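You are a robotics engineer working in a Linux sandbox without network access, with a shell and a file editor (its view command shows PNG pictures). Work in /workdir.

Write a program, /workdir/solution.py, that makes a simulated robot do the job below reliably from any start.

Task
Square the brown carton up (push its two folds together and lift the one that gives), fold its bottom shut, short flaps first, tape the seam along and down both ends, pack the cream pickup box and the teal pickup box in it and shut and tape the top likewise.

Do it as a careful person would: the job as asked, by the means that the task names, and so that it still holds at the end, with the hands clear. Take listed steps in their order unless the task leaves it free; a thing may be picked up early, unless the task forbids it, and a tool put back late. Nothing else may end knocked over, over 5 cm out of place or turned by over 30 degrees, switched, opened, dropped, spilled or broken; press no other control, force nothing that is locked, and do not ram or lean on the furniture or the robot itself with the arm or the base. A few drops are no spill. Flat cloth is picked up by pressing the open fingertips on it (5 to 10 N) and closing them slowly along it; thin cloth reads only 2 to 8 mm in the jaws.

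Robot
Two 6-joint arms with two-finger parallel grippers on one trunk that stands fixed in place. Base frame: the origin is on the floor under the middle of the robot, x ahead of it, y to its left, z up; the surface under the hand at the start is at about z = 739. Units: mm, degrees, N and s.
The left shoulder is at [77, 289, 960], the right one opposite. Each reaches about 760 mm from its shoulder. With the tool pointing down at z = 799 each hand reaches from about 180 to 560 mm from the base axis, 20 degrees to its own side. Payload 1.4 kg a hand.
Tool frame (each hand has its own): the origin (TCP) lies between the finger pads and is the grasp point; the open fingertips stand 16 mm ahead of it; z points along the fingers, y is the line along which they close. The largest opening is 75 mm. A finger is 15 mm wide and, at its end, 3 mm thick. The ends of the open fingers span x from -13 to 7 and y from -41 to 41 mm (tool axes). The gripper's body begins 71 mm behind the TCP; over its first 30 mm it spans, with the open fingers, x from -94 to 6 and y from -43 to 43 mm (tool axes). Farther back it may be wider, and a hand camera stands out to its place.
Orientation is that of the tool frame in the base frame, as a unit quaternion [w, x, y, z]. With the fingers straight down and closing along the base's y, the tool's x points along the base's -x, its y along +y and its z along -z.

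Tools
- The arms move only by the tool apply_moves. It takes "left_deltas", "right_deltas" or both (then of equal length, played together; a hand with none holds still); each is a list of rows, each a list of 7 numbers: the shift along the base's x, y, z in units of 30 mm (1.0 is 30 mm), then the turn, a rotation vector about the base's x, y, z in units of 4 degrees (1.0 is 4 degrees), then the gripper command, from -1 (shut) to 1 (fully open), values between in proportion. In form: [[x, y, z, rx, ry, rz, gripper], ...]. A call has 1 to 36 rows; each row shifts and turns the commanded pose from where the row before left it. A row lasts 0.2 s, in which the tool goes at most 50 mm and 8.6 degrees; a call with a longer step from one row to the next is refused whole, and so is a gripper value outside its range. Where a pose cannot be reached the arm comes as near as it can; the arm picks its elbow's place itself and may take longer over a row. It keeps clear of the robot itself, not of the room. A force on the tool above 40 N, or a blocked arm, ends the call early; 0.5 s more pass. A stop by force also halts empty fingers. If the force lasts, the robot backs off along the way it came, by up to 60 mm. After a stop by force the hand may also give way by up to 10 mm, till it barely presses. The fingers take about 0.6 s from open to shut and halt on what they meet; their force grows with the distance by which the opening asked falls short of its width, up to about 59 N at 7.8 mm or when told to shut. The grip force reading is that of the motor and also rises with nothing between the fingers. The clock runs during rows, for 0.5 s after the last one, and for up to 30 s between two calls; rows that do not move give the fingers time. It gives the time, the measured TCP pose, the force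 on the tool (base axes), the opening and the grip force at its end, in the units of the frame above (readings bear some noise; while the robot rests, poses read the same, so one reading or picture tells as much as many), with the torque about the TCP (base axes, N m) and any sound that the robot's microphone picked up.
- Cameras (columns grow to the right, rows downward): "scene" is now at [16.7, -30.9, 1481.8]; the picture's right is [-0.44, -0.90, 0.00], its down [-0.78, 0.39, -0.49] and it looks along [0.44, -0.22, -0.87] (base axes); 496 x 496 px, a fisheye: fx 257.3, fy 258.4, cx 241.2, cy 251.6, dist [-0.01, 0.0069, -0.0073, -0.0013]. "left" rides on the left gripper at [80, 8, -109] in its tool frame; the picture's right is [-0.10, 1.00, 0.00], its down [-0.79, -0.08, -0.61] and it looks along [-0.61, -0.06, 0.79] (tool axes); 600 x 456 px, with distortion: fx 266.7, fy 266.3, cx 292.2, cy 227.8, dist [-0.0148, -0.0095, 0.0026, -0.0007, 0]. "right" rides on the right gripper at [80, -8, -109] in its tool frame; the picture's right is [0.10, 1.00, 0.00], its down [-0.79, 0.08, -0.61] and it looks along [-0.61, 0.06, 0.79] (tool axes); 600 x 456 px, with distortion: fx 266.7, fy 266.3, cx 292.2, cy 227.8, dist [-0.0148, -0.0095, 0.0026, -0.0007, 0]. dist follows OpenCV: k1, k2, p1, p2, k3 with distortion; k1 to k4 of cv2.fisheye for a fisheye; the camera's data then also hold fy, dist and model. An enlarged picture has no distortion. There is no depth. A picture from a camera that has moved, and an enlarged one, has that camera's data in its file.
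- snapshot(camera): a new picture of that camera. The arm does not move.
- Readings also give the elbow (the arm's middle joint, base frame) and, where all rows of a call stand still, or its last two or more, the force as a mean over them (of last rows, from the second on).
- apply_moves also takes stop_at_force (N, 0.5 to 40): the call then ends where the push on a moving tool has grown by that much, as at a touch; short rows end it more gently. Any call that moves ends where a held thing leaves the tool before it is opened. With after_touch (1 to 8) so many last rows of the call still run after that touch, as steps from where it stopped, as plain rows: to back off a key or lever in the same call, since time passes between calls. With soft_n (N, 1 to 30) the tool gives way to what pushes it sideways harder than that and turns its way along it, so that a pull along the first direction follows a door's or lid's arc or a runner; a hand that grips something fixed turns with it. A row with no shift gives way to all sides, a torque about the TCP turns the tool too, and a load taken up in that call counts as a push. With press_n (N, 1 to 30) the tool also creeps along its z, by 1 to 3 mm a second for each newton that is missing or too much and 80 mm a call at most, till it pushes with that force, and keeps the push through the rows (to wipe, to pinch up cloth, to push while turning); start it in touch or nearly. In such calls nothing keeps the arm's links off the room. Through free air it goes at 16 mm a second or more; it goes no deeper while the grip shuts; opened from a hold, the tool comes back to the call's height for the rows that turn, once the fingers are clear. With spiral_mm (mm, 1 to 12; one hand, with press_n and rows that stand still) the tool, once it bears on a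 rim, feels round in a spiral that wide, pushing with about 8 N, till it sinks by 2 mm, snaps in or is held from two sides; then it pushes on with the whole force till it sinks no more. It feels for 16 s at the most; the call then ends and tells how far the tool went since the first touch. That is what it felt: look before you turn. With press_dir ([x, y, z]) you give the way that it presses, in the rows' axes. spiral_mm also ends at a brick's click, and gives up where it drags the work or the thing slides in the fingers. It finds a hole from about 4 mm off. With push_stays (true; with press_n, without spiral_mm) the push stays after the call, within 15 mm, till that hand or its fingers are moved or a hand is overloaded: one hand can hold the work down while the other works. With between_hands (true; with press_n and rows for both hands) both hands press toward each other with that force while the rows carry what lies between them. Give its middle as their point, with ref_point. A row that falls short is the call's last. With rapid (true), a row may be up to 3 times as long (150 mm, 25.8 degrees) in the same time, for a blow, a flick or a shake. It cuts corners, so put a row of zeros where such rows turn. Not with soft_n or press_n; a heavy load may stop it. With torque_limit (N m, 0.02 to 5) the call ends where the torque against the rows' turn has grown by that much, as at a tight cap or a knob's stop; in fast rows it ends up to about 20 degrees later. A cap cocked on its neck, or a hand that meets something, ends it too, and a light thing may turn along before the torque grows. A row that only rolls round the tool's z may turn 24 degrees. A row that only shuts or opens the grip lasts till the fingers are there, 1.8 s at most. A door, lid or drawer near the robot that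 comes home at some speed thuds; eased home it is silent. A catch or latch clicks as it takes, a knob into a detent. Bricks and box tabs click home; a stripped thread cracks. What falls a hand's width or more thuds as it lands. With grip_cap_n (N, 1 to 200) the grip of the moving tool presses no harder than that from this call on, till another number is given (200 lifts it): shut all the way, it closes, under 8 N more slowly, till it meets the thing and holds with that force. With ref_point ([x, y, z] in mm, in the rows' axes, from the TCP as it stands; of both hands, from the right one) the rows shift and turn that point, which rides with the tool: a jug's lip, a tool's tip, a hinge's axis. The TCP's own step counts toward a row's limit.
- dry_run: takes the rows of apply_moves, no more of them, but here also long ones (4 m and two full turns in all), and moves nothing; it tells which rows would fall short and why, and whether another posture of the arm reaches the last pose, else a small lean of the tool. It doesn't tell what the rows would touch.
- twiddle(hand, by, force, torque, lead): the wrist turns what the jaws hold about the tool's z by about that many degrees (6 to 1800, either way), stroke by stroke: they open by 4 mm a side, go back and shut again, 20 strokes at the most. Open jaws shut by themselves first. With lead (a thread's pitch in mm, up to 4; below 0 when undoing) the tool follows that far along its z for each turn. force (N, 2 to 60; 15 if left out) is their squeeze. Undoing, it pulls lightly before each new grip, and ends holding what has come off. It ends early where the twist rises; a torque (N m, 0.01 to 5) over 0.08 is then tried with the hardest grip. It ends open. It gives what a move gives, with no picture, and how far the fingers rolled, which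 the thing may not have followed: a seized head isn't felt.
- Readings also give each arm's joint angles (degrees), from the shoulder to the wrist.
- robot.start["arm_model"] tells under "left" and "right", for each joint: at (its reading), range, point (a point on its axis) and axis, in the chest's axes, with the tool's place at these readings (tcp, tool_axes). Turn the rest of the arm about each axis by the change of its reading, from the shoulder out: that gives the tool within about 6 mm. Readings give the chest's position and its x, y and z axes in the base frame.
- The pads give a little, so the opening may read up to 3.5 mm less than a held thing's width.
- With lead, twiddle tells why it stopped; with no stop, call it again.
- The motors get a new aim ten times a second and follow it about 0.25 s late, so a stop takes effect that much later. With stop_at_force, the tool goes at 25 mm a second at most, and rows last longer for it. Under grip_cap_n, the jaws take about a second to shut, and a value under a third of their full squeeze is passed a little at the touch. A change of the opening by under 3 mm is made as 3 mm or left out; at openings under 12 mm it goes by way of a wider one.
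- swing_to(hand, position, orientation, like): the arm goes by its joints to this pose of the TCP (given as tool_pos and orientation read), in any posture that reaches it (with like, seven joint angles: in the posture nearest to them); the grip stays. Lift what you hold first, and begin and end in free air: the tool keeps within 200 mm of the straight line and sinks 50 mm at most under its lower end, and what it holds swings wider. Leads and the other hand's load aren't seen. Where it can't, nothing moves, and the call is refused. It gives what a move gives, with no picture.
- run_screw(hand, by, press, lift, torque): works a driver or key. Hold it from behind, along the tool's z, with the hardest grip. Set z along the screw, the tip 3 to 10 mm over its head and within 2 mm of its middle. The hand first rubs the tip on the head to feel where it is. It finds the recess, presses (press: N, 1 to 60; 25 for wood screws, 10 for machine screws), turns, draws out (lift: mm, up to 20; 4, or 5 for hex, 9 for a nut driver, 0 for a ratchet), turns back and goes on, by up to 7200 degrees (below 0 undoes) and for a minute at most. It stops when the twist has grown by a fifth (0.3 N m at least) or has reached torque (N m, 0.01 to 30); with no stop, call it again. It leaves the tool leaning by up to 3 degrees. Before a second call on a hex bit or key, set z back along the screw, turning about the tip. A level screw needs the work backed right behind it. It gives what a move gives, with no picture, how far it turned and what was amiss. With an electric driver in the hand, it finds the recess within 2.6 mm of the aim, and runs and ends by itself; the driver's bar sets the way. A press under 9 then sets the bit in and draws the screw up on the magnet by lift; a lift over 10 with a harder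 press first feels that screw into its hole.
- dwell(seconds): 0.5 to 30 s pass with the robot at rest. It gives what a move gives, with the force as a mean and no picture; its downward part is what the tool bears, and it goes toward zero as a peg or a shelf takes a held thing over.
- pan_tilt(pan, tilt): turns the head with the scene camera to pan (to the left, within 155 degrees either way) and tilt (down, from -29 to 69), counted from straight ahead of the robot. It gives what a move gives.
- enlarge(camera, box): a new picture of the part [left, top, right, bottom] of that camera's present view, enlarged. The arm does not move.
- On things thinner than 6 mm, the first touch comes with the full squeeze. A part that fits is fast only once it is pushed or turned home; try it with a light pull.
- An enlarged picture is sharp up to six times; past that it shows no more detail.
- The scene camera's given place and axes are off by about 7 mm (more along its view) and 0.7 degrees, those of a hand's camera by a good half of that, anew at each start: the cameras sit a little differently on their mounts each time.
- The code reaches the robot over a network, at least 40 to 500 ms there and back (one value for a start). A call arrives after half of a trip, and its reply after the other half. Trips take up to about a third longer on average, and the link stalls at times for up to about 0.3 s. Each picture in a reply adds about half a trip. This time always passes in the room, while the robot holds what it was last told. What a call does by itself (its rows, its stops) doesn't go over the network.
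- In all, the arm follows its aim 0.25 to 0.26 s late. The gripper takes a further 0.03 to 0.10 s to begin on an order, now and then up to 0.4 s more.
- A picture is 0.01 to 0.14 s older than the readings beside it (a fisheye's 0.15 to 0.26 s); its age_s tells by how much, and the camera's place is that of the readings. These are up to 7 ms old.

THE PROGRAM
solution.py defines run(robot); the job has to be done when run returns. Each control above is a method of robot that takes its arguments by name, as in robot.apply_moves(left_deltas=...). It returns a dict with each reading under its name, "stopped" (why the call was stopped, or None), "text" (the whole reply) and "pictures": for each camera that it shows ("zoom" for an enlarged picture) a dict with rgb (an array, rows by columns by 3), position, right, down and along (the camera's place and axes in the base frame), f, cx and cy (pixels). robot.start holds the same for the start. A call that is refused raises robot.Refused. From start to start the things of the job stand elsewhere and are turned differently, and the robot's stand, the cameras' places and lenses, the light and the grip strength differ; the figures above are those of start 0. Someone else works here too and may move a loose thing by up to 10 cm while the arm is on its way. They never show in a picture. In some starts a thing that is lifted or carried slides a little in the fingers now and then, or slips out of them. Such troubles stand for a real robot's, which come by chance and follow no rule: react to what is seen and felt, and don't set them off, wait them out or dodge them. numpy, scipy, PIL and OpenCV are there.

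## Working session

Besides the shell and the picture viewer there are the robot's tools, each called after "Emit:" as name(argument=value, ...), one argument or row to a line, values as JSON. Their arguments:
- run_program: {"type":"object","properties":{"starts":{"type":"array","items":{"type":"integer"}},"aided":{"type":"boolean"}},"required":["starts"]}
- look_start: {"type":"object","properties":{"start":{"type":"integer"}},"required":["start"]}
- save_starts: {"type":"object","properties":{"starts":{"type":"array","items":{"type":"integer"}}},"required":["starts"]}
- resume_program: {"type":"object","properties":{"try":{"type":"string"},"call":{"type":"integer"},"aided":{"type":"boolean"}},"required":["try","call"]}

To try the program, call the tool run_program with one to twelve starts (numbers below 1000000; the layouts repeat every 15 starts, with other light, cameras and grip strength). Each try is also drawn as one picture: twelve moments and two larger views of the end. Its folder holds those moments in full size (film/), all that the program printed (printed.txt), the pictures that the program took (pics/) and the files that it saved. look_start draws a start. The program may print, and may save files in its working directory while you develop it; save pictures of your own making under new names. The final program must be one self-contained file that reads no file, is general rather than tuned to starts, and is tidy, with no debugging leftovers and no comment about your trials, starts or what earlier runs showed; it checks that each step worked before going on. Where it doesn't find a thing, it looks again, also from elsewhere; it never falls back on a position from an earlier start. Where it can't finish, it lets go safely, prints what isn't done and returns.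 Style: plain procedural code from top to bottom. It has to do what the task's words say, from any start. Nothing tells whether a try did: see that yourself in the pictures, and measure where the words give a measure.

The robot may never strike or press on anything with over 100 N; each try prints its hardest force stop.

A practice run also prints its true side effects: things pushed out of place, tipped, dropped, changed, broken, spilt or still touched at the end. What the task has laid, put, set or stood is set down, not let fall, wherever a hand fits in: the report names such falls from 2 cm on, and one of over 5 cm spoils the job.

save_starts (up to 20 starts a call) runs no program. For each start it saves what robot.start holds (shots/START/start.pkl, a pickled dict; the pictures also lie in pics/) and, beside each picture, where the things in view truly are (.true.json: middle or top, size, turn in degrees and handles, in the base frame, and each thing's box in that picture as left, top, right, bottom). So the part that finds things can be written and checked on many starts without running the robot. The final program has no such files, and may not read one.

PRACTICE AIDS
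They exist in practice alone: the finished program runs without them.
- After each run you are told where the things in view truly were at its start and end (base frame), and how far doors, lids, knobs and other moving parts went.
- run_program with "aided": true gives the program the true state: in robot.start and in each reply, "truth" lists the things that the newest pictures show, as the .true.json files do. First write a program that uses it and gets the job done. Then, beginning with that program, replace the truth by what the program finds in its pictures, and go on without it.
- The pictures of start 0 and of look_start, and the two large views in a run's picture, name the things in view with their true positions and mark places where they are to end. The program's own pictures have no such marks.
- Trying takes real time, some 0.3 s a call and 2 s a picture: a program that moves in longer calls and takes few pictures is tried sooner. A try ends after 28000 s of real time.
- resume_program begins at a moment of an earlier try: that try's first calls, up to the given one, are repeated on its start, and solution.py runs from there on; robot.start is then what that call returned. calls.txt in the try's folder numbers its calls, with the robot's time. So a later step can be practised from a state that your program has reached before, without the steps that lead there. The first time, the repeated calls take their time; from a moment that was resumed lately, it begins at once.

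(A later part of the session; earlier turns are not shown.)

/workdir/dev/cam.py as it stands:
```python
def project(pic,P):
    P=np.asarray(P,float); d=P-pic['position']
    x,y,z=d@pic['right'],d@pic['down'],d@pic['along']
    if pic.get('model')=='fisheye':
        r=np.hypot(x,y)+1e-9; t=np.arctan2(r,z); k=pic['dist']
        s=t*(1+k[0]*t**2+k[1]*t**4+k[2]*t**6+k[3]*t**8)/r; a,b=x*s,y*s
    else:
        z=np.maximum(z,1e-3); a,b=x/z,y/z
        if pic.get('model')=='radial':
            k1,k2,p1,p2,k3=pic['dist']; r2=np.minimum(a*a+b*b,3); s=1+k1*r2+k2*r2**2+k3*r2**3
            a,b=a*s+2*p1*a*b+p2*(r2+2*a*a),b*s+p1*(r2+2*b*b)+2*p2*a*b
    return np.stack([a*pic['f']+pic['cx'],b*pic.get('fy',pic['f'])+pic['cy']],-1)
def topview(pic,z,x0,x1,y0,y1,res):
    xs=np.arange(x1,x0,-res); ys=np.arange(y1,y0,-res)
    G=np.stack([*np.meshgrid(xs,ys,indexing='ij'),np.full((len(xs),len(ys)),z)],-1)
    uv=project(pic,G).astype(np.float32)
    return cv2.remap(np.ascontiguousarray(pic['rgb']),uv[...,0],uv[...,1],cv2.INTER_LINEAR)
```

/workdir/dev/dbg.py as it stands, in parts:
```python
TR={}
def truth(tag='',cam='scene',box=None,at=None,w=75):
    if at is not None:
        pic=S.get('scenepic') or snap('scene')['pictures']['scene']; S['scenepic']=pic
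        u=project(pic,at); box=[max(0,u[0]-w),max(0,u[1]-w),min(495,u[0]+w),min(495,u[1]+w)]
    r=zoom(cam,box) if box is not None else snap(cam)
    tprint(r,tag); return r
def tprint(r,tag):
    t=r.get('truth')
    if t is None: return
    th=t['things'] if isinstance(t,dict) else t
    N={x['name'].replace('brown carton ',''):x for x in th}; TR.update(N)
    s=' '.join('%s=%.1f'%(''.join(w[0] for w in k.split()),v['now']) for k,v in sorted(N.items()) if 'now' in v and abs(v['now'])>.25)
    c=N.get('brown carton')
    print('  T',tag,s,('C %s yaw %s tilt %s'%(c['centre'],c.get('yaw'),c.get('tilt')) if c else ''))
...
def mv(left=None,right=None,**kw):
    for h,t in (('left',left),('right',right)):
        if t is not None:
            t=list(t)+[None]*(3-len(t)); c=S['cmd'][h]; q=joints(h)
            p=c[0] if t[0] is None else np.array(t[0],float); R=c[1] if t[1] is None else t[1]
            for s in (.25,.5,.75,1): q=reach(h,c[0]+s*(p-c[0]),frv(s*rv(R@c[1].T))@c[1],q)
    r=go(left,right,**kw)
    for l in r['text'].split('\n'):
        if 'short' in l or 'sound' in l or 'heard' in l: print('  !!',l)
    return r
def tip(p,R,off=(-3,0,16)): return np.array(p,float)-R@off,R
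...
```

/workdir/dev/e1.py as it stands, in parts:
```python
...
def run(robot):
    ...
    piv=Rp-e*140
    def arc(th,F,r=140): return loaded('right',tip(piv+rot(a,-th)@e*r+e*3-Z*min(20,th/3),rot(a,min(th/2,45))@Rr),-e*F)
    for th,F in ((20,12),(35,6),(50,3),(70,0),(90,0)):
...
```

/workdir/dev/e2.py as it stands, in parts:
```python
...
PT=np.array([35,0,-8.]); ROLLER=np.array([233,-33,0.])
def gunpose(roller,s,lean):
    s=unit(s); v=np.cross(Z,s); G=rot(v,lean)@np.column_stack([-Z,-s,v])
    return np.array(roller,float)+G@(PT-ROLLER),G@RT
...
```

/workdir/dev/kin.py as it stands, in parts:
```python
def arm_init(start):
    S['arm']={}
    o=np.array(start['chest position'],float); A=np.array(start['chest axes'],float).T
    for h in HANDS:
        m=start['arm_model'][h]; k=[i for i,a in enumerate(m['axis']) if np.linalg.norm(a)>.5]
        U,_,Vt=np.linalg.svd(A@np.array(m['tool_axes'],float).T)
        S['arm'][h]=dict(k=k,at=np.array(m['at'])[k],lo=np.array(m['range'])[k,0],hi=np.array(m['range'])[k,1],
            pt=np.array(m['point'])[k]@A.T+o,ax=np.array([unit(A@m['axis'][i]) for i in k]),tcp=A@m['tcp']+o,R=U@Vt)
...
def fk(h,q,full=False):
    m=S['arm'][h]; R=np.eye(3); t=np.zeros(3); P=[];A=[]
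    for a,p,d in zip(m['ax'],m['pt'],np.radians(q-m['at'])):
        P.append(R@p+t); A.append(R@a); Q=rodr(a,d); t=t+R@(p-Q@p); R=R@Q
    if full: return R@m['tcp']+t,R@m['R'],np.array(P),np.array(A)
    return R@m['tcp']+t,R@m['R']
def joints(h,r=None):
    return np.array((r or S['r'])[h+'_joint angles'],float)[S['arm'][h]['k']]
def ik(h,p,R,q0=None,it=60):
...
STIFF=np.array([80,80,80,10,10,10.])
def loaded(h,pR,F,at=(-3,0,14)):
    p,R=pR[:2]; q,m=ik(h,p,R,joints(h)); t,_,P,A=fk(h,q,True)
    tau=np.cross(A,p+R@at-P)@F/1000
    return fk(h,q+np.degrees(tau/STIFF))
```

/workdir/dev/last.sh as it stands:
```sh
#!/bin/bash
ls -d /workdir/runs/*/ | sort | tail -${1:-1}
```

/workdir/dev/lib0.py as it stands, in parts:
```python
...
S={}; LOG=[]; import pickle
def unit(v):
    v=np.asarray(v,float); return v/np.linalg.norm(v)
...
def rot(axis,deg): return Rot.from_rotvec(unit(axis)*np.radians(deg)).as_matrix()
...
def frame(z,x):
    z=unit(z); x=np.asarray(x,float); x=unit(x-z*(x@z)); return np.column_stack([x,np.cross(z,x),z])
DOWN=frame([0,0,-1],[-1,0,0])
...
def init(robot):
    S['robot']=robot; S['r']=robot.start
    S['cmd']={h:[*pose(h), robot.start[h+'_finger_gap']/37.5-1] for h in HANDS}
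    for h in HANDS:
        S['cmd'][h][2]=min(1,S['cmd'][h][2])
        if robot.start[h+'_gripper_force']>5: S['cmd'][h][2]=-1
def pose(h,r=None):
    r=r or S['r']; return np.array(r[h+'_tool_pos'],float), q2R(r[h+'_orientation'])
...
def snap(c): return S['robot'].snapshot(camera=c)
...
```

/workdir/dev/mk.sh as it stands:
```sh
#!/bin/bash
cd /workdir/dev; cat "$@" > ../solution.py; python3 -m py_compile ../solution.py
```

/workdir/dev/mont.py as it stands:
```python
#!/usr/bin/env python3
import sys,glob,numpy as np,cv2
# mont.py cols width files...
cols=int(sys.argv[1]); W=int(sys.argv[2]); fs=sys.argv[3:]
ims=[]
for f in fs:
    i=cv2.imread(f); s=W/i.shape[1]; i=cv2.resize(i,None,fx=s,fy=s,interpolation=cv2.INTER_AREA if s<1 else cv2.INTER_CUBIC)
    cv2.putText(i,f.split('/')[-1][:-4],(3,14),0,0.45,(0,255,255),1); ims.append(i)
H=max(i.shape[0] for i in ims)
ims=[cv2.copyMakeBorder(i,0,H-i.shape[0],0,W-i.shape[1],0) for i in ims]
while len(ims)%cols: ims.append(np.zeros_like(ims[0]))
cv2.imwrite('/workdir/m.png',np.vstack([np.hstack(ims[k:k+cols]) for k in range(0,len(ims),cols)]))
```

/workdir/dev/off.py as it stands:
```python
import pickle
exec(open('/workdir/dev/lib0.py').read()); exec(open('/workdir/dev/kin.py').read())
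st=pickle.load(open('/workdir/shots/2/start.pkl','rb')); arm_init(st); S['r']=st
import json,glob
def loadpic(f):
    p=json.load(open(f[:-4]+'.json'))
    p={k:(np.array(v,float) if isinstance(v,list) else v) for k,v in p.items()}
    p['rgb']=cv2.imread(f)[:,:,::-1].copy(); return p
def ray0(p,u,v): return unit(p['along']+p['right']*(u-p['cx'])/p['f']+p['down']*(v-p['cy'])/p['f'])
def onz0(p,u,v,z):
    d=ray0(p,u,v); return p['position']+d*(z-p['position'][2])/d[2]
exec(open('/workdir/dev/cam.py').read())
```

```bash
cd /workdir; grep -v '^  T' $(dev/last.sh)printed.txt | head -7 | cut -c1-200; dev/mont.py 4 480 $(ls $(dev/last.sh)pics/*zoom.png)
```

```text
down l t4 p [348.  407.7 755.1] err [1.7 2.5 4.1] rerr [ 0.6 -0.1  0.3] F [-0.4  0.   1.3] gap 52.8 0.1 q [-25  21 140  -4  72 -40]
grip l t5 p [348.2 406.8 755. ] err [1.9 1.6 4. ] rerr [ 0.5 -0.3  0.2] F [-1.2  1.2  2.4] gap 21.6 58.2 q [-25  21 141  -4  72 -40]
grip gun [407.0, 403.0, 763.0] -18.0 0 [733.0, 792.0] h [-1.3 -1.9 -0.9] c [92.2 14.4 -0.3] F [-1.2, 1.2, 2.4] [-0.21, 0.07, 0.07] 21.6 roller [526.6 314.9 763.2]
up l t8 p [327.7 398.6 885.6] err [-18.6  -6.6 -18.4] rerr [-1.7  5.1  0.8] F [ 0.2 -0.9 -5.1] gap 21.6 58.3 q [-25   0 127  38  72 -39]
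up gun [385.0, 395.0, 886.0] -18.0 6 [842.0, 930.0] h [-3.4 -2.3 -2.6] c [90.6 13.4 -2.6] F [0.2, -0.9, -5.1] [0.03, 0.32, 0.01] 21.6 roller [507.1 308.4 880.2]
!!! reach left [ 317.2   59.5 1022.3] [  47.6  -30.8  156.6   -9.6   93.3 -156. ] -37.962556894077096
  !! left hand out of reach, approached as far as the arm can: row 21 (row 21: joint 6 at its end (1 is at the shoulder); short by 12.0 mm and 6.0 degrees)
```

View /workdir/m.png

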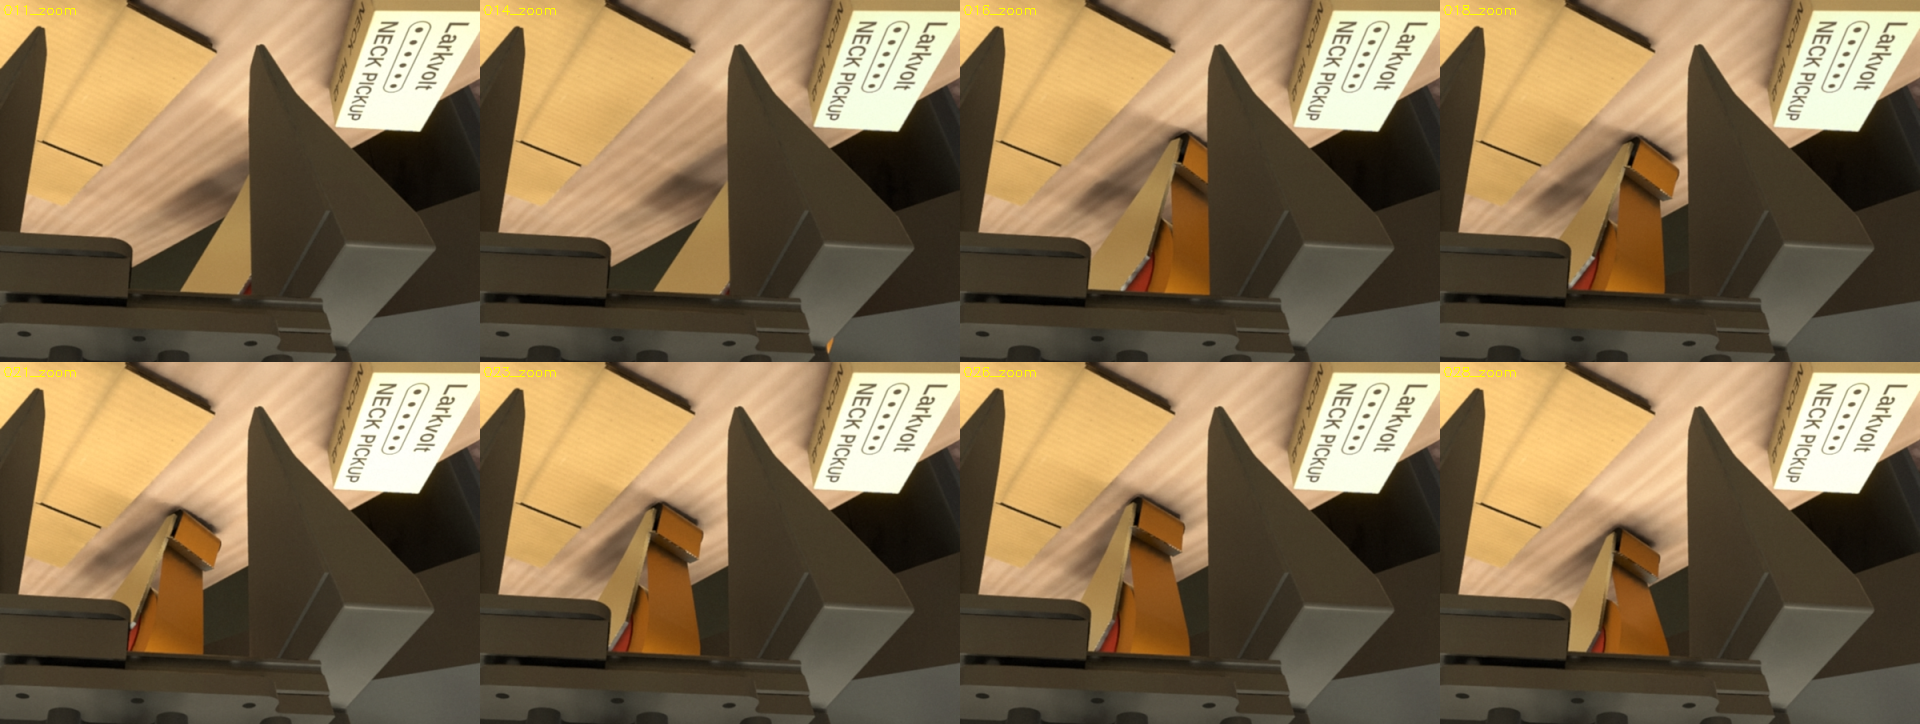

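```bash
cd /workdir
cat > dev/scan.py <<'E'
exec(open('/workdir/dev/off.py').read()); exec(open('/workdir/dev/e2.py').read())
def ika(h,p,R):
    sg=1 if h=='left' else -1
    w=p+R@[-44,0,-166.3]-[60,300*sg,960]; az=np.arctan2(w[1],w[0]); M=rot(Z,-np.degrees(az))@R; z=M[:,2]
    out=[]
    q6=np.arcsin(np.clip(z[1],-1,1)); ph=np.arctan2(-z[2],z[0])
    N=(rot(Y,np.degrees(ph))@rot(Z,np.degrees(q6))).T@M; q7=np.arctan2(N[1,0],-N[2,0])
    r=np.hypot(w[0],w[1])-74*np.cos(ph); hz=w[2]+74*np.sin(ph); d=np.hypot(r,hz); a,b=264,252.24
    if d>a+b-1: return None,-(d-a-b+1)
    q2=np.arctan2(r,hz)-np.arccos(np.clip((a*a+d*d-b*b)/(2*a*d),-1,1)); q4=np.pi-np.arccos(np.clip((a*a+b*b-d*d)/(2*a*b),-1,1))+np.arctan2(60,245)
    q=np.degrees([-az*sg,q2,q4,ph+np.pi/2-q2-q4,np.pi/2+q6*sg,-q7*sg]); q[3]=(q[3]+180)%360-180; m=S['arm'][h]
    return q,min(np.min(q-m['lo']),np.min(m['hi']-q))
if __name__=='__main__':
  p,R=gunpose([280,-40,745.],Y,20); print(ika('left',p,R),ik('left',p,R)); p,R=np.array([420,-170,860]),rot(Z,115)@rot(Y,-15)@DOWN; print(ika('right',p,R))
  for BETA,pu in ((28,35),(10,15)):
    RT=frame([np.sin(np.radians(BETA)),0,-np.cos(np.radians(BETA))],[-1,0,0]); PT[0]=pu
    for c in ([380,-60],[380,20],[380,100],[450,20]):
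        print('beta',BETA,c)
        for psi in (-90,-60,-30,0,75,90,105,120,135,150,180):
            s=rot(Z,psi)@X; o=[]
            for H in (165,95):
                C=np.array([*c,740+H])
                o.append(' '.join('%4d'%ika('left',*gunpose(C+s*u+Z*z,s,l))[1] for u,z,l in [(-115,-45,-15),(-115,-45,0),(-110,10,0),(0,12,20),(110,12,20),(110,12,55),(115,-60,55),(115,-60,20)]))
            if min(map(int,' '.join(o).split()))>-12: print('  %4d'%psi,' | '.join(o))
E
python3 dev/scan.py
```

```text
(array([  78.2,   15.6,  132.6,   -5.5,  146.3, -110.2]), np.float64(7.778357624993873)) (array([  78.2,   12. ,  137.4,   -6.8,  146.3, -110.2]), np.float64(7.810659942463445))
(array([ 19.8,  33. ,  88.1,  60.3,  75.1, -95.4]), np.float64(22.591327838184426))
beta 28 [380, -60]
beta 28 [380, 20]
beta 28 [380, 100]
beta 28 [450, 20]
beta 10 [380, -60]
beta 10 [380, 20]
beta 10 [380, 100]
beta 10 [450, 20]
```

```bash
cd /workdir; sed -i 's/r=np.hypot(w\[0\],w\[1\])-74/r=np.hypot(w[0],w[1])-20-74/; s/>-12: print/>-32: print/; s/for psi in (-90,-60,-30,0,75,90,105,120,135,150,180)/for psi in range(-180,180,15)/' dev/scan.py; python3 dev/scan.py
```

```text
(array([  78.2,   12. ,  137.4,   -6.8,  146.3, -110.2]), np.float64(7.778357624993873)) (array([  78.2,   12. ,  137.4,   -6.8,  146.3, -110.2]), np.float64(7.810659942463445))
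(array([ 19.8,  28.8,  94.7,  57.9,  75.1, -95.4]), np.float64(22.591327838184426))
beta 28 [380, -60]
beta 28 [380, 20]
    90  -10  -10  -10  -15  -27  -11  -11  -27 |  -10  -10  -10  -15  -27  -11  -11  -27
beta 28 [380, 100]
beta 28 [450, 20]
beta 10 [380, -60]
beta 10 [380, 20]
beta 10 [380, 100]
beta 10 [450, 20]
   105  -15  -29  -29  -23  -28   -3   -3  -29 |   -1  -29  -29  -23  -28   -3  -27  -29
```

```bash
cd /workdir
cat > dev/scan2.py <<'E'
exec(open('/workdir/dev/scan.py').read().split("if __name__")[0])
for BETA,pu in ((0,50),(20,50)):
    RT=frame([np.sin(np.radians(BETA)),0,-np.cos(np.radians(BETA))],[1,0,0]); PT[0]=pu
    G=rot(Z,-29); print('pick7',ika('left',np.array([323,488,767])+G@PT,G@RT))
    for c in ([400,0],[330,50]):
        print('beta',BETA,c)
        for psi in range(-30,121,30):
            s=rot(Z,psi)@X; o=[]
            for H in (165,95):
                C=np.array([*c,740+H])
                o.append(' '.join('%4d'%ika('left',*gunpose(C+s*u+Z*z,s,l))[1] for u,z,l in [(-115,-45,-45),(-115,-45,0),(-110,10,0),(0,12,20),(110,12,20),(110,12,55),(115,-60,70),(115,-60,20)]))
            print('  %4d'%psi,' | '.join(o))
E
python3 dev/scan2.py
```

```text
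pick7 (array([-34.6,  31.1, 120.4,  28.5,  90. , 116.4]), np.float64(1.6057069069742766))
beta 0 [400, 0]
   -30  -20  -62  -65  -63 -168 -271 -303 -157 |  -17  -62  -62  -45 -153 -264 -306 -149
     0   -4   24   33   18   13  -35  -62   13 |  -51   16   23   18   13  -25  -67   13
    30   16   31   40   52   40   30   28   39 |   -1   19   29   37   40   30   28   27
    60   34   43   48   43   44   38   12   33 |   27   27   39   32   33   21    0   15
    90  -17   20   20   33   33   13  -17   20 |  -17   20   20   33   21    3  -49   11
   120 -268 -129 -137  -76  -62  -41   -1  -46 | -268 -119 -121  -62  -47  -21    5  -42
beta 0 [330, 50]
   -30  -17  -62  -62  -85  -87 -188 -218  -75 |  -17  -62  -62  -69  -70 -180 -222  -66
     0  -10   12   24   14   10    7    6    9 |  -64    0    9   14   10    7    6    9
    30   13   18   28   36   34   24   22   33 |   -9    7   15   24   34   24   19   19
    60   25   38   39   29   31   31    4   18 |   17   21   35   16   18   16  -11    9
    90    9   13   13   26   24    7  -40    7 |    9   13   13   21    8   -8  -78   -5
   120 -191  -55  -65  -65  -59  -44    6  -42 | -191  -43  -47  -51  -42  -17    8  -42
pick7 (array([-43.7,  31.8, 128.6,  13.4,  70.9, 108.3]), np.float64(9.712965348599539))
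beta 20 [400, 0]
   -30  -47   -8  -20  -91 -188 -316 -349 -165 |  -47    4   -4  -60 -161 -303 -349 -145
     0    8   42   42   22  -54 -196 -242  -24 |   -1   32   42   22  -20 -178 -239   19
    30   42   50   61   48   37   17   11   37 |   40   38   47   48   37   17   11   37
    60   23   53   53   63   65   36   28   52 |   23   53   53   49   52   36   28   42
    90 -133   29   29   49   52   26    9   36 | -121   29   29   49   37   14  -18   24
   120 -293  -94 -115   18   18   22  -25   19 | -284  -68  -83   18   18    6 -127   19
beta 20 [330, 50]
   -30  -25  -16  -28  -21 -114 -233 -264  -88 |  -25   -7  -12  -36  -85 -220 -265  -66
     0    5   34   44   20    4 -134 -173   18 |   -7   19   31   20   18 -115 -171   18
    30   30   38   50   45   33   13    6   32 |   30   24   34   45   33   13    6   32
    60   17   45   46   49   52   26   18   37 |   17   45   46   34   37   26   18   25
    90  -93   25   25   44   43   21    1   25 |  -79   25   25   37   26    6  -23   10
   120 -220  -36  -60    8   -3  -44  -27    3 | -211   -8  -25   13    4  -30  -27    3
```

```bash
cd /workdir/dev; python3 - <<'E'
s=open('kin.py').read()
s=s[:s.index('def loaded')]+'''def loaded(h,pR,F,at=(-3,0,14),more=()):
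    p,R=pR[:2]; q,m=ik(h,p,R,joints(h)); t,_,P,A=fk(h,q,True)
    tau=sum(np.cross(A,p+R@a-P)@f/1000 for f,a in [(F,at),*more])
    return fk(h,q+np.degrees(tau/STIFF))
'''
open('kin.py','w').write(s)
s=open('dbg.py').read()
s=s.replace("for s in (.25,.5,.75,1): q=reach","for s in (.5,1): q=reach")
open('dbg.py','w').write(s)
E
cat > gun.py <<'E'
BETA=15
RT=frame([np.sin(np.radians(BETA)),0,-np.cos(np.radians(BETA))],[1,0,0])   # tool in gun frame
PT=np.array([48,0,-8.]); ROLLER=np.array([233,-33,0.]); COM=np.array([100,15,-3.])
def gunload(p,R,F=(0,0,0)): return loaded('left',(p,R),np.array(F,float),RT.T@(ROLLER-PT),[(Z*5.1,RT.T@(COM-PT))])
def gunpose(roller,s,lean,F=(0,0,0)):
    s=unit(s); v=np.cross(Z,s); G=rot(v,lean)@np.column_stack([-Z,-s,v])
    return gunload(np.array(roller,float)+G@(PT-ROLLER),G@RT,F)
def gprint(tag):
    g=TR.get('red tape gun'); p,R=pose('left'); G=R@RT.T
    print(tag,'tilt',g['tilt'],'h',G.T@(g['handles'][0]-p)+PT,'c',G.T@(g['centre']-p)+PT,'F',S['r']['left_force'],S['r']['left_finger_gap'],'roller',p+G@(ROLLER-PT))
E
cat > e2.py <<'E'
def run(robot):
    init(robot); arm_init(robot.start); tprint(robot.start,'s')
    robot.pan_tilt(pan=5,tilt=62)
    g=TR['red tape gun']; zt=g['foot_top_z'][0]; G=rot(Z,g['yaw']); p=g['handles'][0]+G@PT; R=G@RT
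    mv(left=(p+Z*120,R,.4),right=([330,-300,950],DOWN,1))
    mv(left=(p-Z*3,R),v=60)
    mv(left=(None,None,-1))
    mv(left=gunload(p+Z*200,R),v=80); truth('',cam='left'); gprint('up')
    A=np.array([340,40,zt+12+12.]); s=rot(Z,75)@X
    Rr=rot(Z,100)@rot(Y,-35)@DOWN
    mv(left=gunpose(A+Z*80+s*100,s,20),right=tip([370,-60,zt+40],Rr)); mv(left=gunpose(A+Z*30,s,20),right=loaded('right',tip([370,-60,zt+10],Rr),-Z*10))
    def look(tag):
        r=truth('',at=A+s*60,w=50); gprint(tag); snap('right')
    look('above')
    mv(left=gunpose(A,s,20,-Z*4),v=30); look('press')
    mv(left=gunpose(A+s*70,s,20,-Z*4),v=30); look('roll')
    mv(left=gunpose(A+Z*20+s*140,s,20),v=30); look('lift')
    mv(left=gunpose(A+Z*20+s*140,s,-15),v=30); look('tilt')
    mv(left=gunpose(A+Z*40+s*140,s,-35),v=30); look('tilt')
    mv(left=gunpose(A+Z*100+s*140,s,-35),v=30); look('up')
    print([k for k in TR])
E
./mk.sh lib0.py kin.py cam.py dbg.py gun.py e2.py
```

```text
(no output)
```

Emit:
run_program(
  starts=[7],
  aided=true,
)

```text
start 7: the program ran to its end; ended at 41 s after 29 calls; force stops 0; side effects: carton back is still touched; tape gun is still touched; picture: runs/013_start7/film.png
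truly, at the start (base frame, mm): cream pickup box middle [253.0, -195.0, 755.0], turned -36.0 degrees; brown carton inside top [299.0, 141.0, 811.0], turned -77.0 degrees; teal pickup box middle [374.0, -220.0, 755.0], turned -57.0 degrees; brown carton left wall middle [331.0, 179.0, 746.0], turned to 2.0 degrees (shut 90.0, open 0.0); brown carton left bottom flap middle [255.0, 162.0, 746.0], turned to 0.0 degrees (shut 90.0, open 0.0); brown carton front bottom flap middle [258.0, 132.0, 740.0], turned to 0.0 degrees (shut 90.0, open 0.0); brown carton left top flap middle [406.0, 197.0, 746.0], turned to 0.0 degrees (shut 90.0, open 0.0); brown carton front top flap middle [417.0, 168.0, 740.0], turned to 0.0 degrees (shut 90.0, open 0.0); brown carton back wall middle [369.0, 14.0, 748.0], turned to 178.0 degrees (shut 90.0, open 0.0); brown carton back bottom flap middle [290.0, -5.0, 748.0], turned to 0.0 degrees (shut 90.0, open 0.0); brown carton back top flap middle [449.0, 32.0, 748.0], turned to 0.0 degrees (shut 90.0, open 0.0); carton leaflet middle [648.0, -24.0, 871.0], turned -101.0 degrees; red tape gun middle [413.0, 458.0, 767.0], turned -29.0 degrees; green jack plug middle [481.0, -459.0, 780.0], turned -93.0 degrees
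truly, at the end (base frame, mm): brown carton middle [338.0, 150.0, 743.0], turned -77.0 degrees; cream pickup box middle [253.0, -195.0, 755.0], turned -36.0 degrees; brown carton inside top [300.0, 139.0, 815.0], turned -77.0 degrees; teal pickup box middle [374.0, -220.0, 755.0], turned -57.0 degrees; red tape gun middle [360.0, 60.0, 937.0], turned 73.0 degrees; brown carton right wall middle [376.0, -16.0, 740.0], turned to 2.0 degrees (shut 90.0, open 0.0); brown carton right bottom flap middle [300.0, -33.0, 740.0], turned to 0.0 degrees (shut 90.0, open 0.0); brown carton back wall middle [369.0, 13.0, 747.0], turned to 178.0 degrees (shut 90.0, open 0.0); brown carton back bottom flap middle [290.0, -5.0, 747.0], turned to 0.0 degrees (shut 90.0, open 0.0); brown carton right top flap middle [451.0, 1.0, 740.0], turned to 0.0 degrees (shut 90.0, open 0.0); brown carton back top flap middle [449.0, 31.0, 747.0], turned to 0.0 degrees (shut 90.0, open 0.0); brown carton front bottom flap middle [259.0, 132.0, 743.0], turned to 0.0 degrees (shut 90.0, open 0.0); brown carton left wall middle [331.0, 179.0, 751.0], turned to 2.0 degrees (shut 90.0, open 0.0); brown carton front top flap middle [417.0, 168.0, 743.0], turned to -0.1 degrees (shut 90.0, open 0.0); brown carton left top flap middle [407.0, 196.0, 750.0], turned to 0.5 degrees (shut 90.0, open 0.0); brown carton left bottom flap middle [256.0, 162.0, 751.0], turned to 0.0 degrees (shut 90.0, open 0.0)
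truly, parts that move: brown carton left wall turns from 90 (shut) to 0 (open) degrees: 2 at the start, 2 to 2 on the way, 2 at the end; brown carton left bottom flap turns from 90 (shut) to 0 (open) degrees: 0 at the start, 0 to 0 on the way, 0 at the end; brown carton front bottom flap turns from 90 (shut) to 0 (open) degrees: 0 at the start, 0 to 0 on the way, 0 at the end; brown carton left top flap turns from 90 (shut) to 0 (open) degrees: 0 at the start, 0 to 0.5 on the way, 0.5 at the end; brown carton front top flap turns from 90 (shut) to 0 (open) degrees: 0 at the start, -0.1 to 0 on the way, -0.1 at the end; brown carton back wall turns from 90 (shut) to 0 (open) degrees: 178 at the start, 178 to 178 on the way, 178 at the end; brown carton back bottom flap turns from 90 (shut) to 0 (open) degrees: 0 at the start, 0 to 0 on the way, 0 at the end; brown carton back top flap turns from 90 (shut) to 0 (open) degrees: 0 at the start, 0 to 0 on the way, 0 at the end
  T s bw=178.0 lw=2.0 
  T  bw=178.0 lw=2.0 C [338.0, 150.0, 740.0] yaw -77.0 tilt 0
up tilt 4 h [-3.8 -8.  -2.7] c [90.5  7.4 -6.2] F [0.1, 0.1, -5.4] 21.8 roller [512.4 346.8 961.6]
  T  bw=178.0 lw=2.0 C [338.0, 150.0, 743.0] yaw -77.0 tilt 2
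above tilt 91 h [  6.5 -11.4  -9.6] c [100.5  -0.7  -6.4] F [0.8, 0.8, -4.0] 21.8 roller [347.4  33.7 802.6]
  T  bw=178.0 lw=2.0 rw=2.0 C [338.0, 150.0, 743.0] yaw -77.0 tilt 2
press tilt 92 h [  3.9 -12.1 -10.2] c [98.2 -1.6 -8.3] F [0.3, 0.4, 2.0] 21.8 roller [349.2  29.7 775.8]
  T  bw=178.0 lw=2.0 rw=2.0 C [338.0, 150.0, 743.0] yaw -77.0 tilt 2
roll tilt 92 h [ 5.4 -9.2 -9. ] c [99.2  4.  -6.1] F [1.7, -2.0, 0.2] 21.8 roller [367.8  91.5 777. ]
  T  bw=178.0 lw=2.0 rw=2.0 C [338.0, 150.0, 743.0] yaw -77.0 tilt 2
lift tilt 90 h [ 5.9 -7.4 -6.8] c [100.3   8.5  -4.4] F [-0.3, -0.7, -5.2] 21.8 roller [380.2 173.5 784.1]
  T  bw=178.0 ltf=0.5 lw=2.0 rw=2.0 C [338.0, 150.0, 743.0] yaw -77.0 tilt 2
tilt tilt 89 h [  7.8  -0.1 -10.3] c [102.   10.4  -8.5] F [-1.2, 2.4, -5.3] 21.8 roller [378.7 172.7 783.1]
  T  bw=178.0 ltf=0.5 lw=2.0 rw=2.0 C [338.0, 150.0, 743.0] yaw -77.0 tilt 2
tilt tilt 89 h [  7.4   5.5 -13.8] c [101.7  14.5 -13.6] F [-0.2, 2.4, -2.5] 21.8 roller [377.5 176.8 801.2]
  T  bw=178.0 ltf=0.5 lw=2.0 rw=2.0 C [338.0, 150.0, 743.0] yaw -77.0 tilt 2
up tilt 88 h [  7.1   7.2 -12.8] c [102.   16.1 -13.6] F [0.3, 0.5, -4.6] 21.8 roller [377.  174.7 857.5]
['cream pickup box', 'inside', 'teal pickup box', 'left wall', 'left bottom flap', 'front bottom flap', 'left top flap', 'front top flap', 'back wall', 'back bottom flap', 'back top flap', 'carton leaflet', 'red tape gun', 'green jack plug', 'brown carton', 'yellow jack plug', 'red jack plug', 'right wall', 'right bottom flap', 'right top flap']
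```

```bash
cd /workdir; dev/mont.py 4 450 $(ls $(dev/last.sh)pics/*zoom.png | sed -n '3p;4p;6p;7p') $(ls $(dev/last.sh)pics/*right.png | sed -n '4p;5p;7p;8p')
```

```text
(no output)
```

View /workdir/m.png

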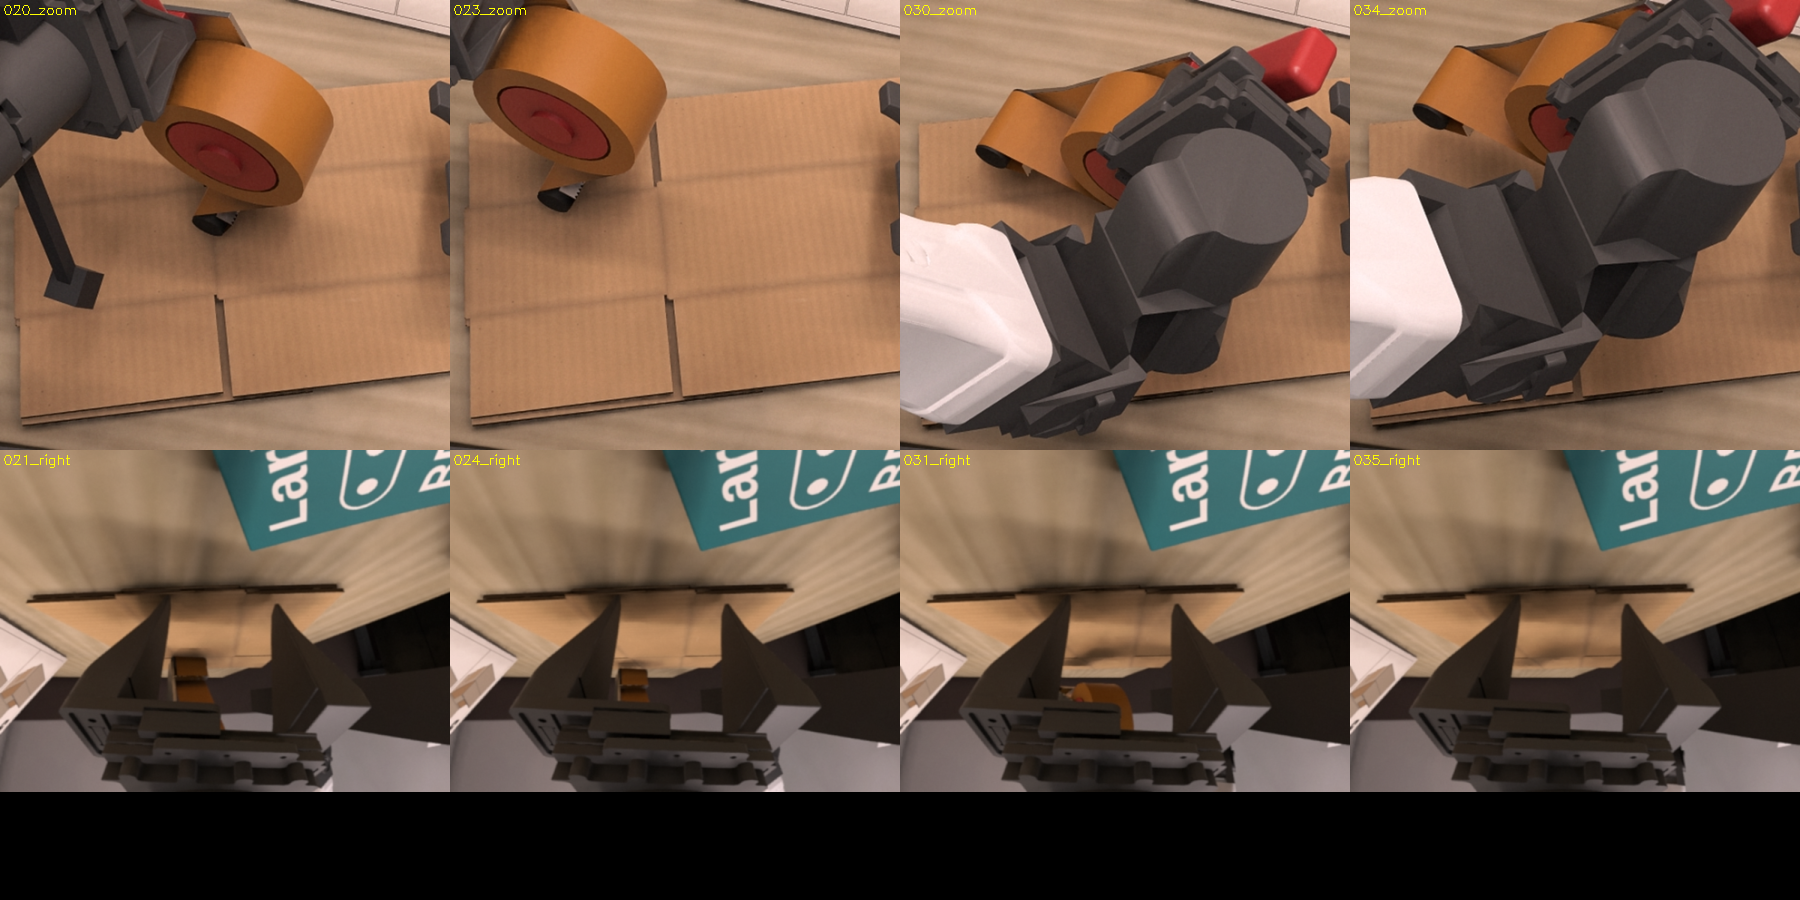

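```bash
cd /workdir
cd dev; python3 - <<'E'
s=open('e1.py').read()
s=s[:s.index("    def arc(")]+'''    def arc(th,F,r): return loaded('right',tip(piv+rot(a,-th)@e*r+e*3,rot(a,min(th*.7,45))@Rr),-e*F)
    Rl2=rot(a,-14)@Rl
    for th,F,r in ((18,12,140),(30,5,138),(45,2,125),(60,1,115),(75,1,110),(90,1,110)):
        mv(left=loaded('left',tip(L-e*3,Rl if th<40 else Rl2),e*(F+2)-Z*5),right=arc(th,F,r),v=60)
    for th in (90,100,110,120,130):
        mv(right=arc(th,1,110),v=60); truth('th%d'%th,at=c,w=90); print(S['r']['right_force'])
        mv(right=arc(th-25,0,110),v=60); mv(right=arc(th-55,0,110),v=60)
        truth('rel',at=c,w=90)
        mv(right=arc(th-25,0,110),v=60)
    mv(right=(S['cmd']['right'][0]+e*80,),left=(S['cmd']['left'][0]-e*40+Z*60,))
    truth('end',at=c,w=90)
'''
open('e1.py','w').write(s)
E
./mk.sh lib0.py kin.py cam.py dbg.py e1.py
```

```text
(no output)
```

Emit:
run_program(
  starts=[7],
  aided=true,
)

```text
start 7: the program ran to its end; ended at 56 s after 47 calls; force stops 0; side effects: none; picture: runs/014_start7/film.png
truly, at the start (base frame, mm): cream pickup box middle [253.0, -195.0, 755.0], turned -36.0 degrees; brown carton inside top [299.0, 141.0, 811.0], turned -77.0 degrees; teal pickup box middle [374.0, -220.0, 755.0], turned -57.0 degrees; brown carton left wall middle [331.0, 179.0, 746.0], turned to 2.0 degrees (shut 90.0, open 0.0); brown carton left bottom flap middle [255.0, 162.0, 746.0], turned to 0.0 degrees (shut 90.0, open 0.0); brown carton front bottom flap middle [258.0, 132.0, 740.0], turned to 0.0 degrees (shut 90.0, open 0.0); brown carton left top flap middle [406.0, 197.0, 746.0], turned to 0.0 degrees (shut 90.0, open 0.0); brown carton front top flap middle [417.0, 168.0, 740.0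], turned to 0.0 degrees (shut 90.0, open 0.0); brown carton back wall middle [369.0, 14.0, 748.0], turned to 178.0 degrees (shut 90.0, open 0.0); brown carton back bottom flap middle [290.0, -5.0, 748.0], turned to 0.0 degrees (shut 90.0, open 0.0); brown carton back top flap middle [449.0, 32.0, 748.0], turned to 0.0 degrees (shut 90.0, open 0.0); carton leaflet middle [648.0, -24.0, 871.0], turned -101.0 degrees; red tape gun middle [413.0, 458.0, 767.0], turned -29.0 degrees; green jack plug middle [481.0, -459.0, 780.0], turned -93.0 degrees
truly, at the end (base frame, mm): brown carton middle [347.0, 235.0, 740.0], turned -77.0 degrees; cream pickup box middle [253.0, -195.0, 755.0], turned -36.0 degrees; brown carton inside top [308.0, 226.0, 811.0], turned -77.0 degrees; teal pickup box middle [360.0, -306.0, 755.0], turned -58.0 degrees; brown carton left wall middle [339.0, 267.0, 764.0], turned to 17.1 degrees (shut 90.0, open 0.0); brown carton left bottom flap middle [264.0, 250.0, 764.0], turned to -0.0 degrees (shut 90.0, open 0.0); brown carton front bottom flap middle [267.0, 217.0, 740.0], turned to 0.4 degrees (shut 90.0, open 0.0); brown carton left top flap middle [415.0, 285.0, 764.0], turned to 0.1 degrees (shut 90.0, open 0.0); brown carton right wall middle [384.0, 71.0, 760.0], turned to 17.1 degrees (shut 90.0, open 0.0); brown carton right bottom flap middle [308.0, 54.0, 760.0], turned to -0.0 degrees (shut 90.0, open 0.0); brown carton back wall middle [376.0, 104.0, 785.0], turned to 162.9 degrees (shut 90.0, open 0.0); brown carton front top flap middle [426.0, 253.0, 740.0], turned to 1.1 degrees (shut 90.0, open 0.0); brown carton back bottom flap middle [297.0, 86.0, 785.0], turned to 0.0 degrees (shut 90.0, open 0.0); brown carton right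 top flap middle [459.0, 89.0, 760.0], turned to 0.0 degrees (shut 90.0, open 0.0); brown carton back top flap middle [456.0, 122.0, 785.0], turned to 0.1 degrees (shut 90.0, open 0.0); red tape gun middle [413.0, 459.0, 767.0], turned -29.0 degrees
truly, parts that move: brown carton left wall turns from 90 (shut) to 0 (open) degrees: 2 at the start, 2 to 51.9 on the way, 17.1 at the end; brown carton left bottom flap turns from 90 (shut) to 0 (open) degrees: 0 at the start, 0 to 0 on the way, -0 at the end; brown carton front bottom flap turns from 90 (shut) to 0 (open) degrees: 0 at the start, 0 to 0.4 on the way, 0.4 at the end; brown carton left top flap turns from 90 (shut) to 0 (open) degrees: 0 at the start, 0 to 0.1 on the way, 0.1 at the end; brown carton front top flap turns from 90 (shut) to 0 (open) degrees: 0 at the start, 0 to 1.2 on the way, 1.1 at the end; brown carton back wall turns from 90 (shut) to 0 (open) degrees: 178 at the start, 128.1 to 178 on the way, 162.9 at the end; brown carton back bottom flap turns from 90 (shut) to 0 (open) degrees: 0 at the start, 0 to 0 on the way, 0 at the end; brown carton back top flap turns from 90 (shut) to 0 (open) degrees: 0 at the start, 0 to 0.1 on the way, 0.1 at the end
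  T s bw=178.0 lw=2.0 
  T  bw=169.7 lw=10.3 C [338.0, 150.0, 740.0] yaw -79.0 tilt 0
  T th90 bw=139.3 ftf=0.3 lw=40.7 rw=40.7 C [339.0, 157.0, 772.0] yaw -78.0 tilt 19
[-0.3, -5.2, 2.6]
  T rel bw=152.8 ftf=0.3 lw=27.2 rw=27.2 C [338.0, 153.0, 758.0] yaw -78.0 tilt 11
  T th100 bw=128.1 ftf=0.4 lw=51.9 rw=51.9 C [346.0, 158.0, 766.0] yaw -79.0 tilt 15
[2.7, -8.8, 3.4]
  T rel bw=150.8 ftf=0.4 lw=29.2 rw=29.2 C [341.0, 155.0, 762.0] yaw -79.0 tilt 13
  T th110 bw=149.9 ftf=0.4 lw=30.1 rw=30.1 C [344.0, 170.0, 795.0] yaw -79.0 tilt 34
[-0.7, -1.8, -0.2]
  T rel bw=152.4 ftf=0.4 lw=27.6 rw=27.6 C [348.0, 158.0, 767.0] yaw -77.0 tilt 16
  T th120 bw=150.3 ftf=0.5 lw=29.7 rw=29.7 C [354.0, 174.0, 797.0] yaw -77.0 tilt 35
[-1.3, -2.0, 0.7]
  T rel bw=152.2 ftf=0.5 lw=27.8 rw=27.8 C [357.0, 161.0, 770.0] yaw -77.0 tilt 18
  T th130 bw=151.3 ftf=0.5 lw=28.7 rw=28.7 
[-2.6, -3.1, 1.1]
  T rel bw=153.4 ftf=0.5 lw=26.6 rw=26.6 C [363.0, 166.0, 779.0] yaw -77.0 tilt 23
  T end bw=156.4 fbf=0.4 ftf=1.1 lw=23.6 rw=23.6 C [347.0, 234.0, 740.0] yaw -77.0 tilt 0
```

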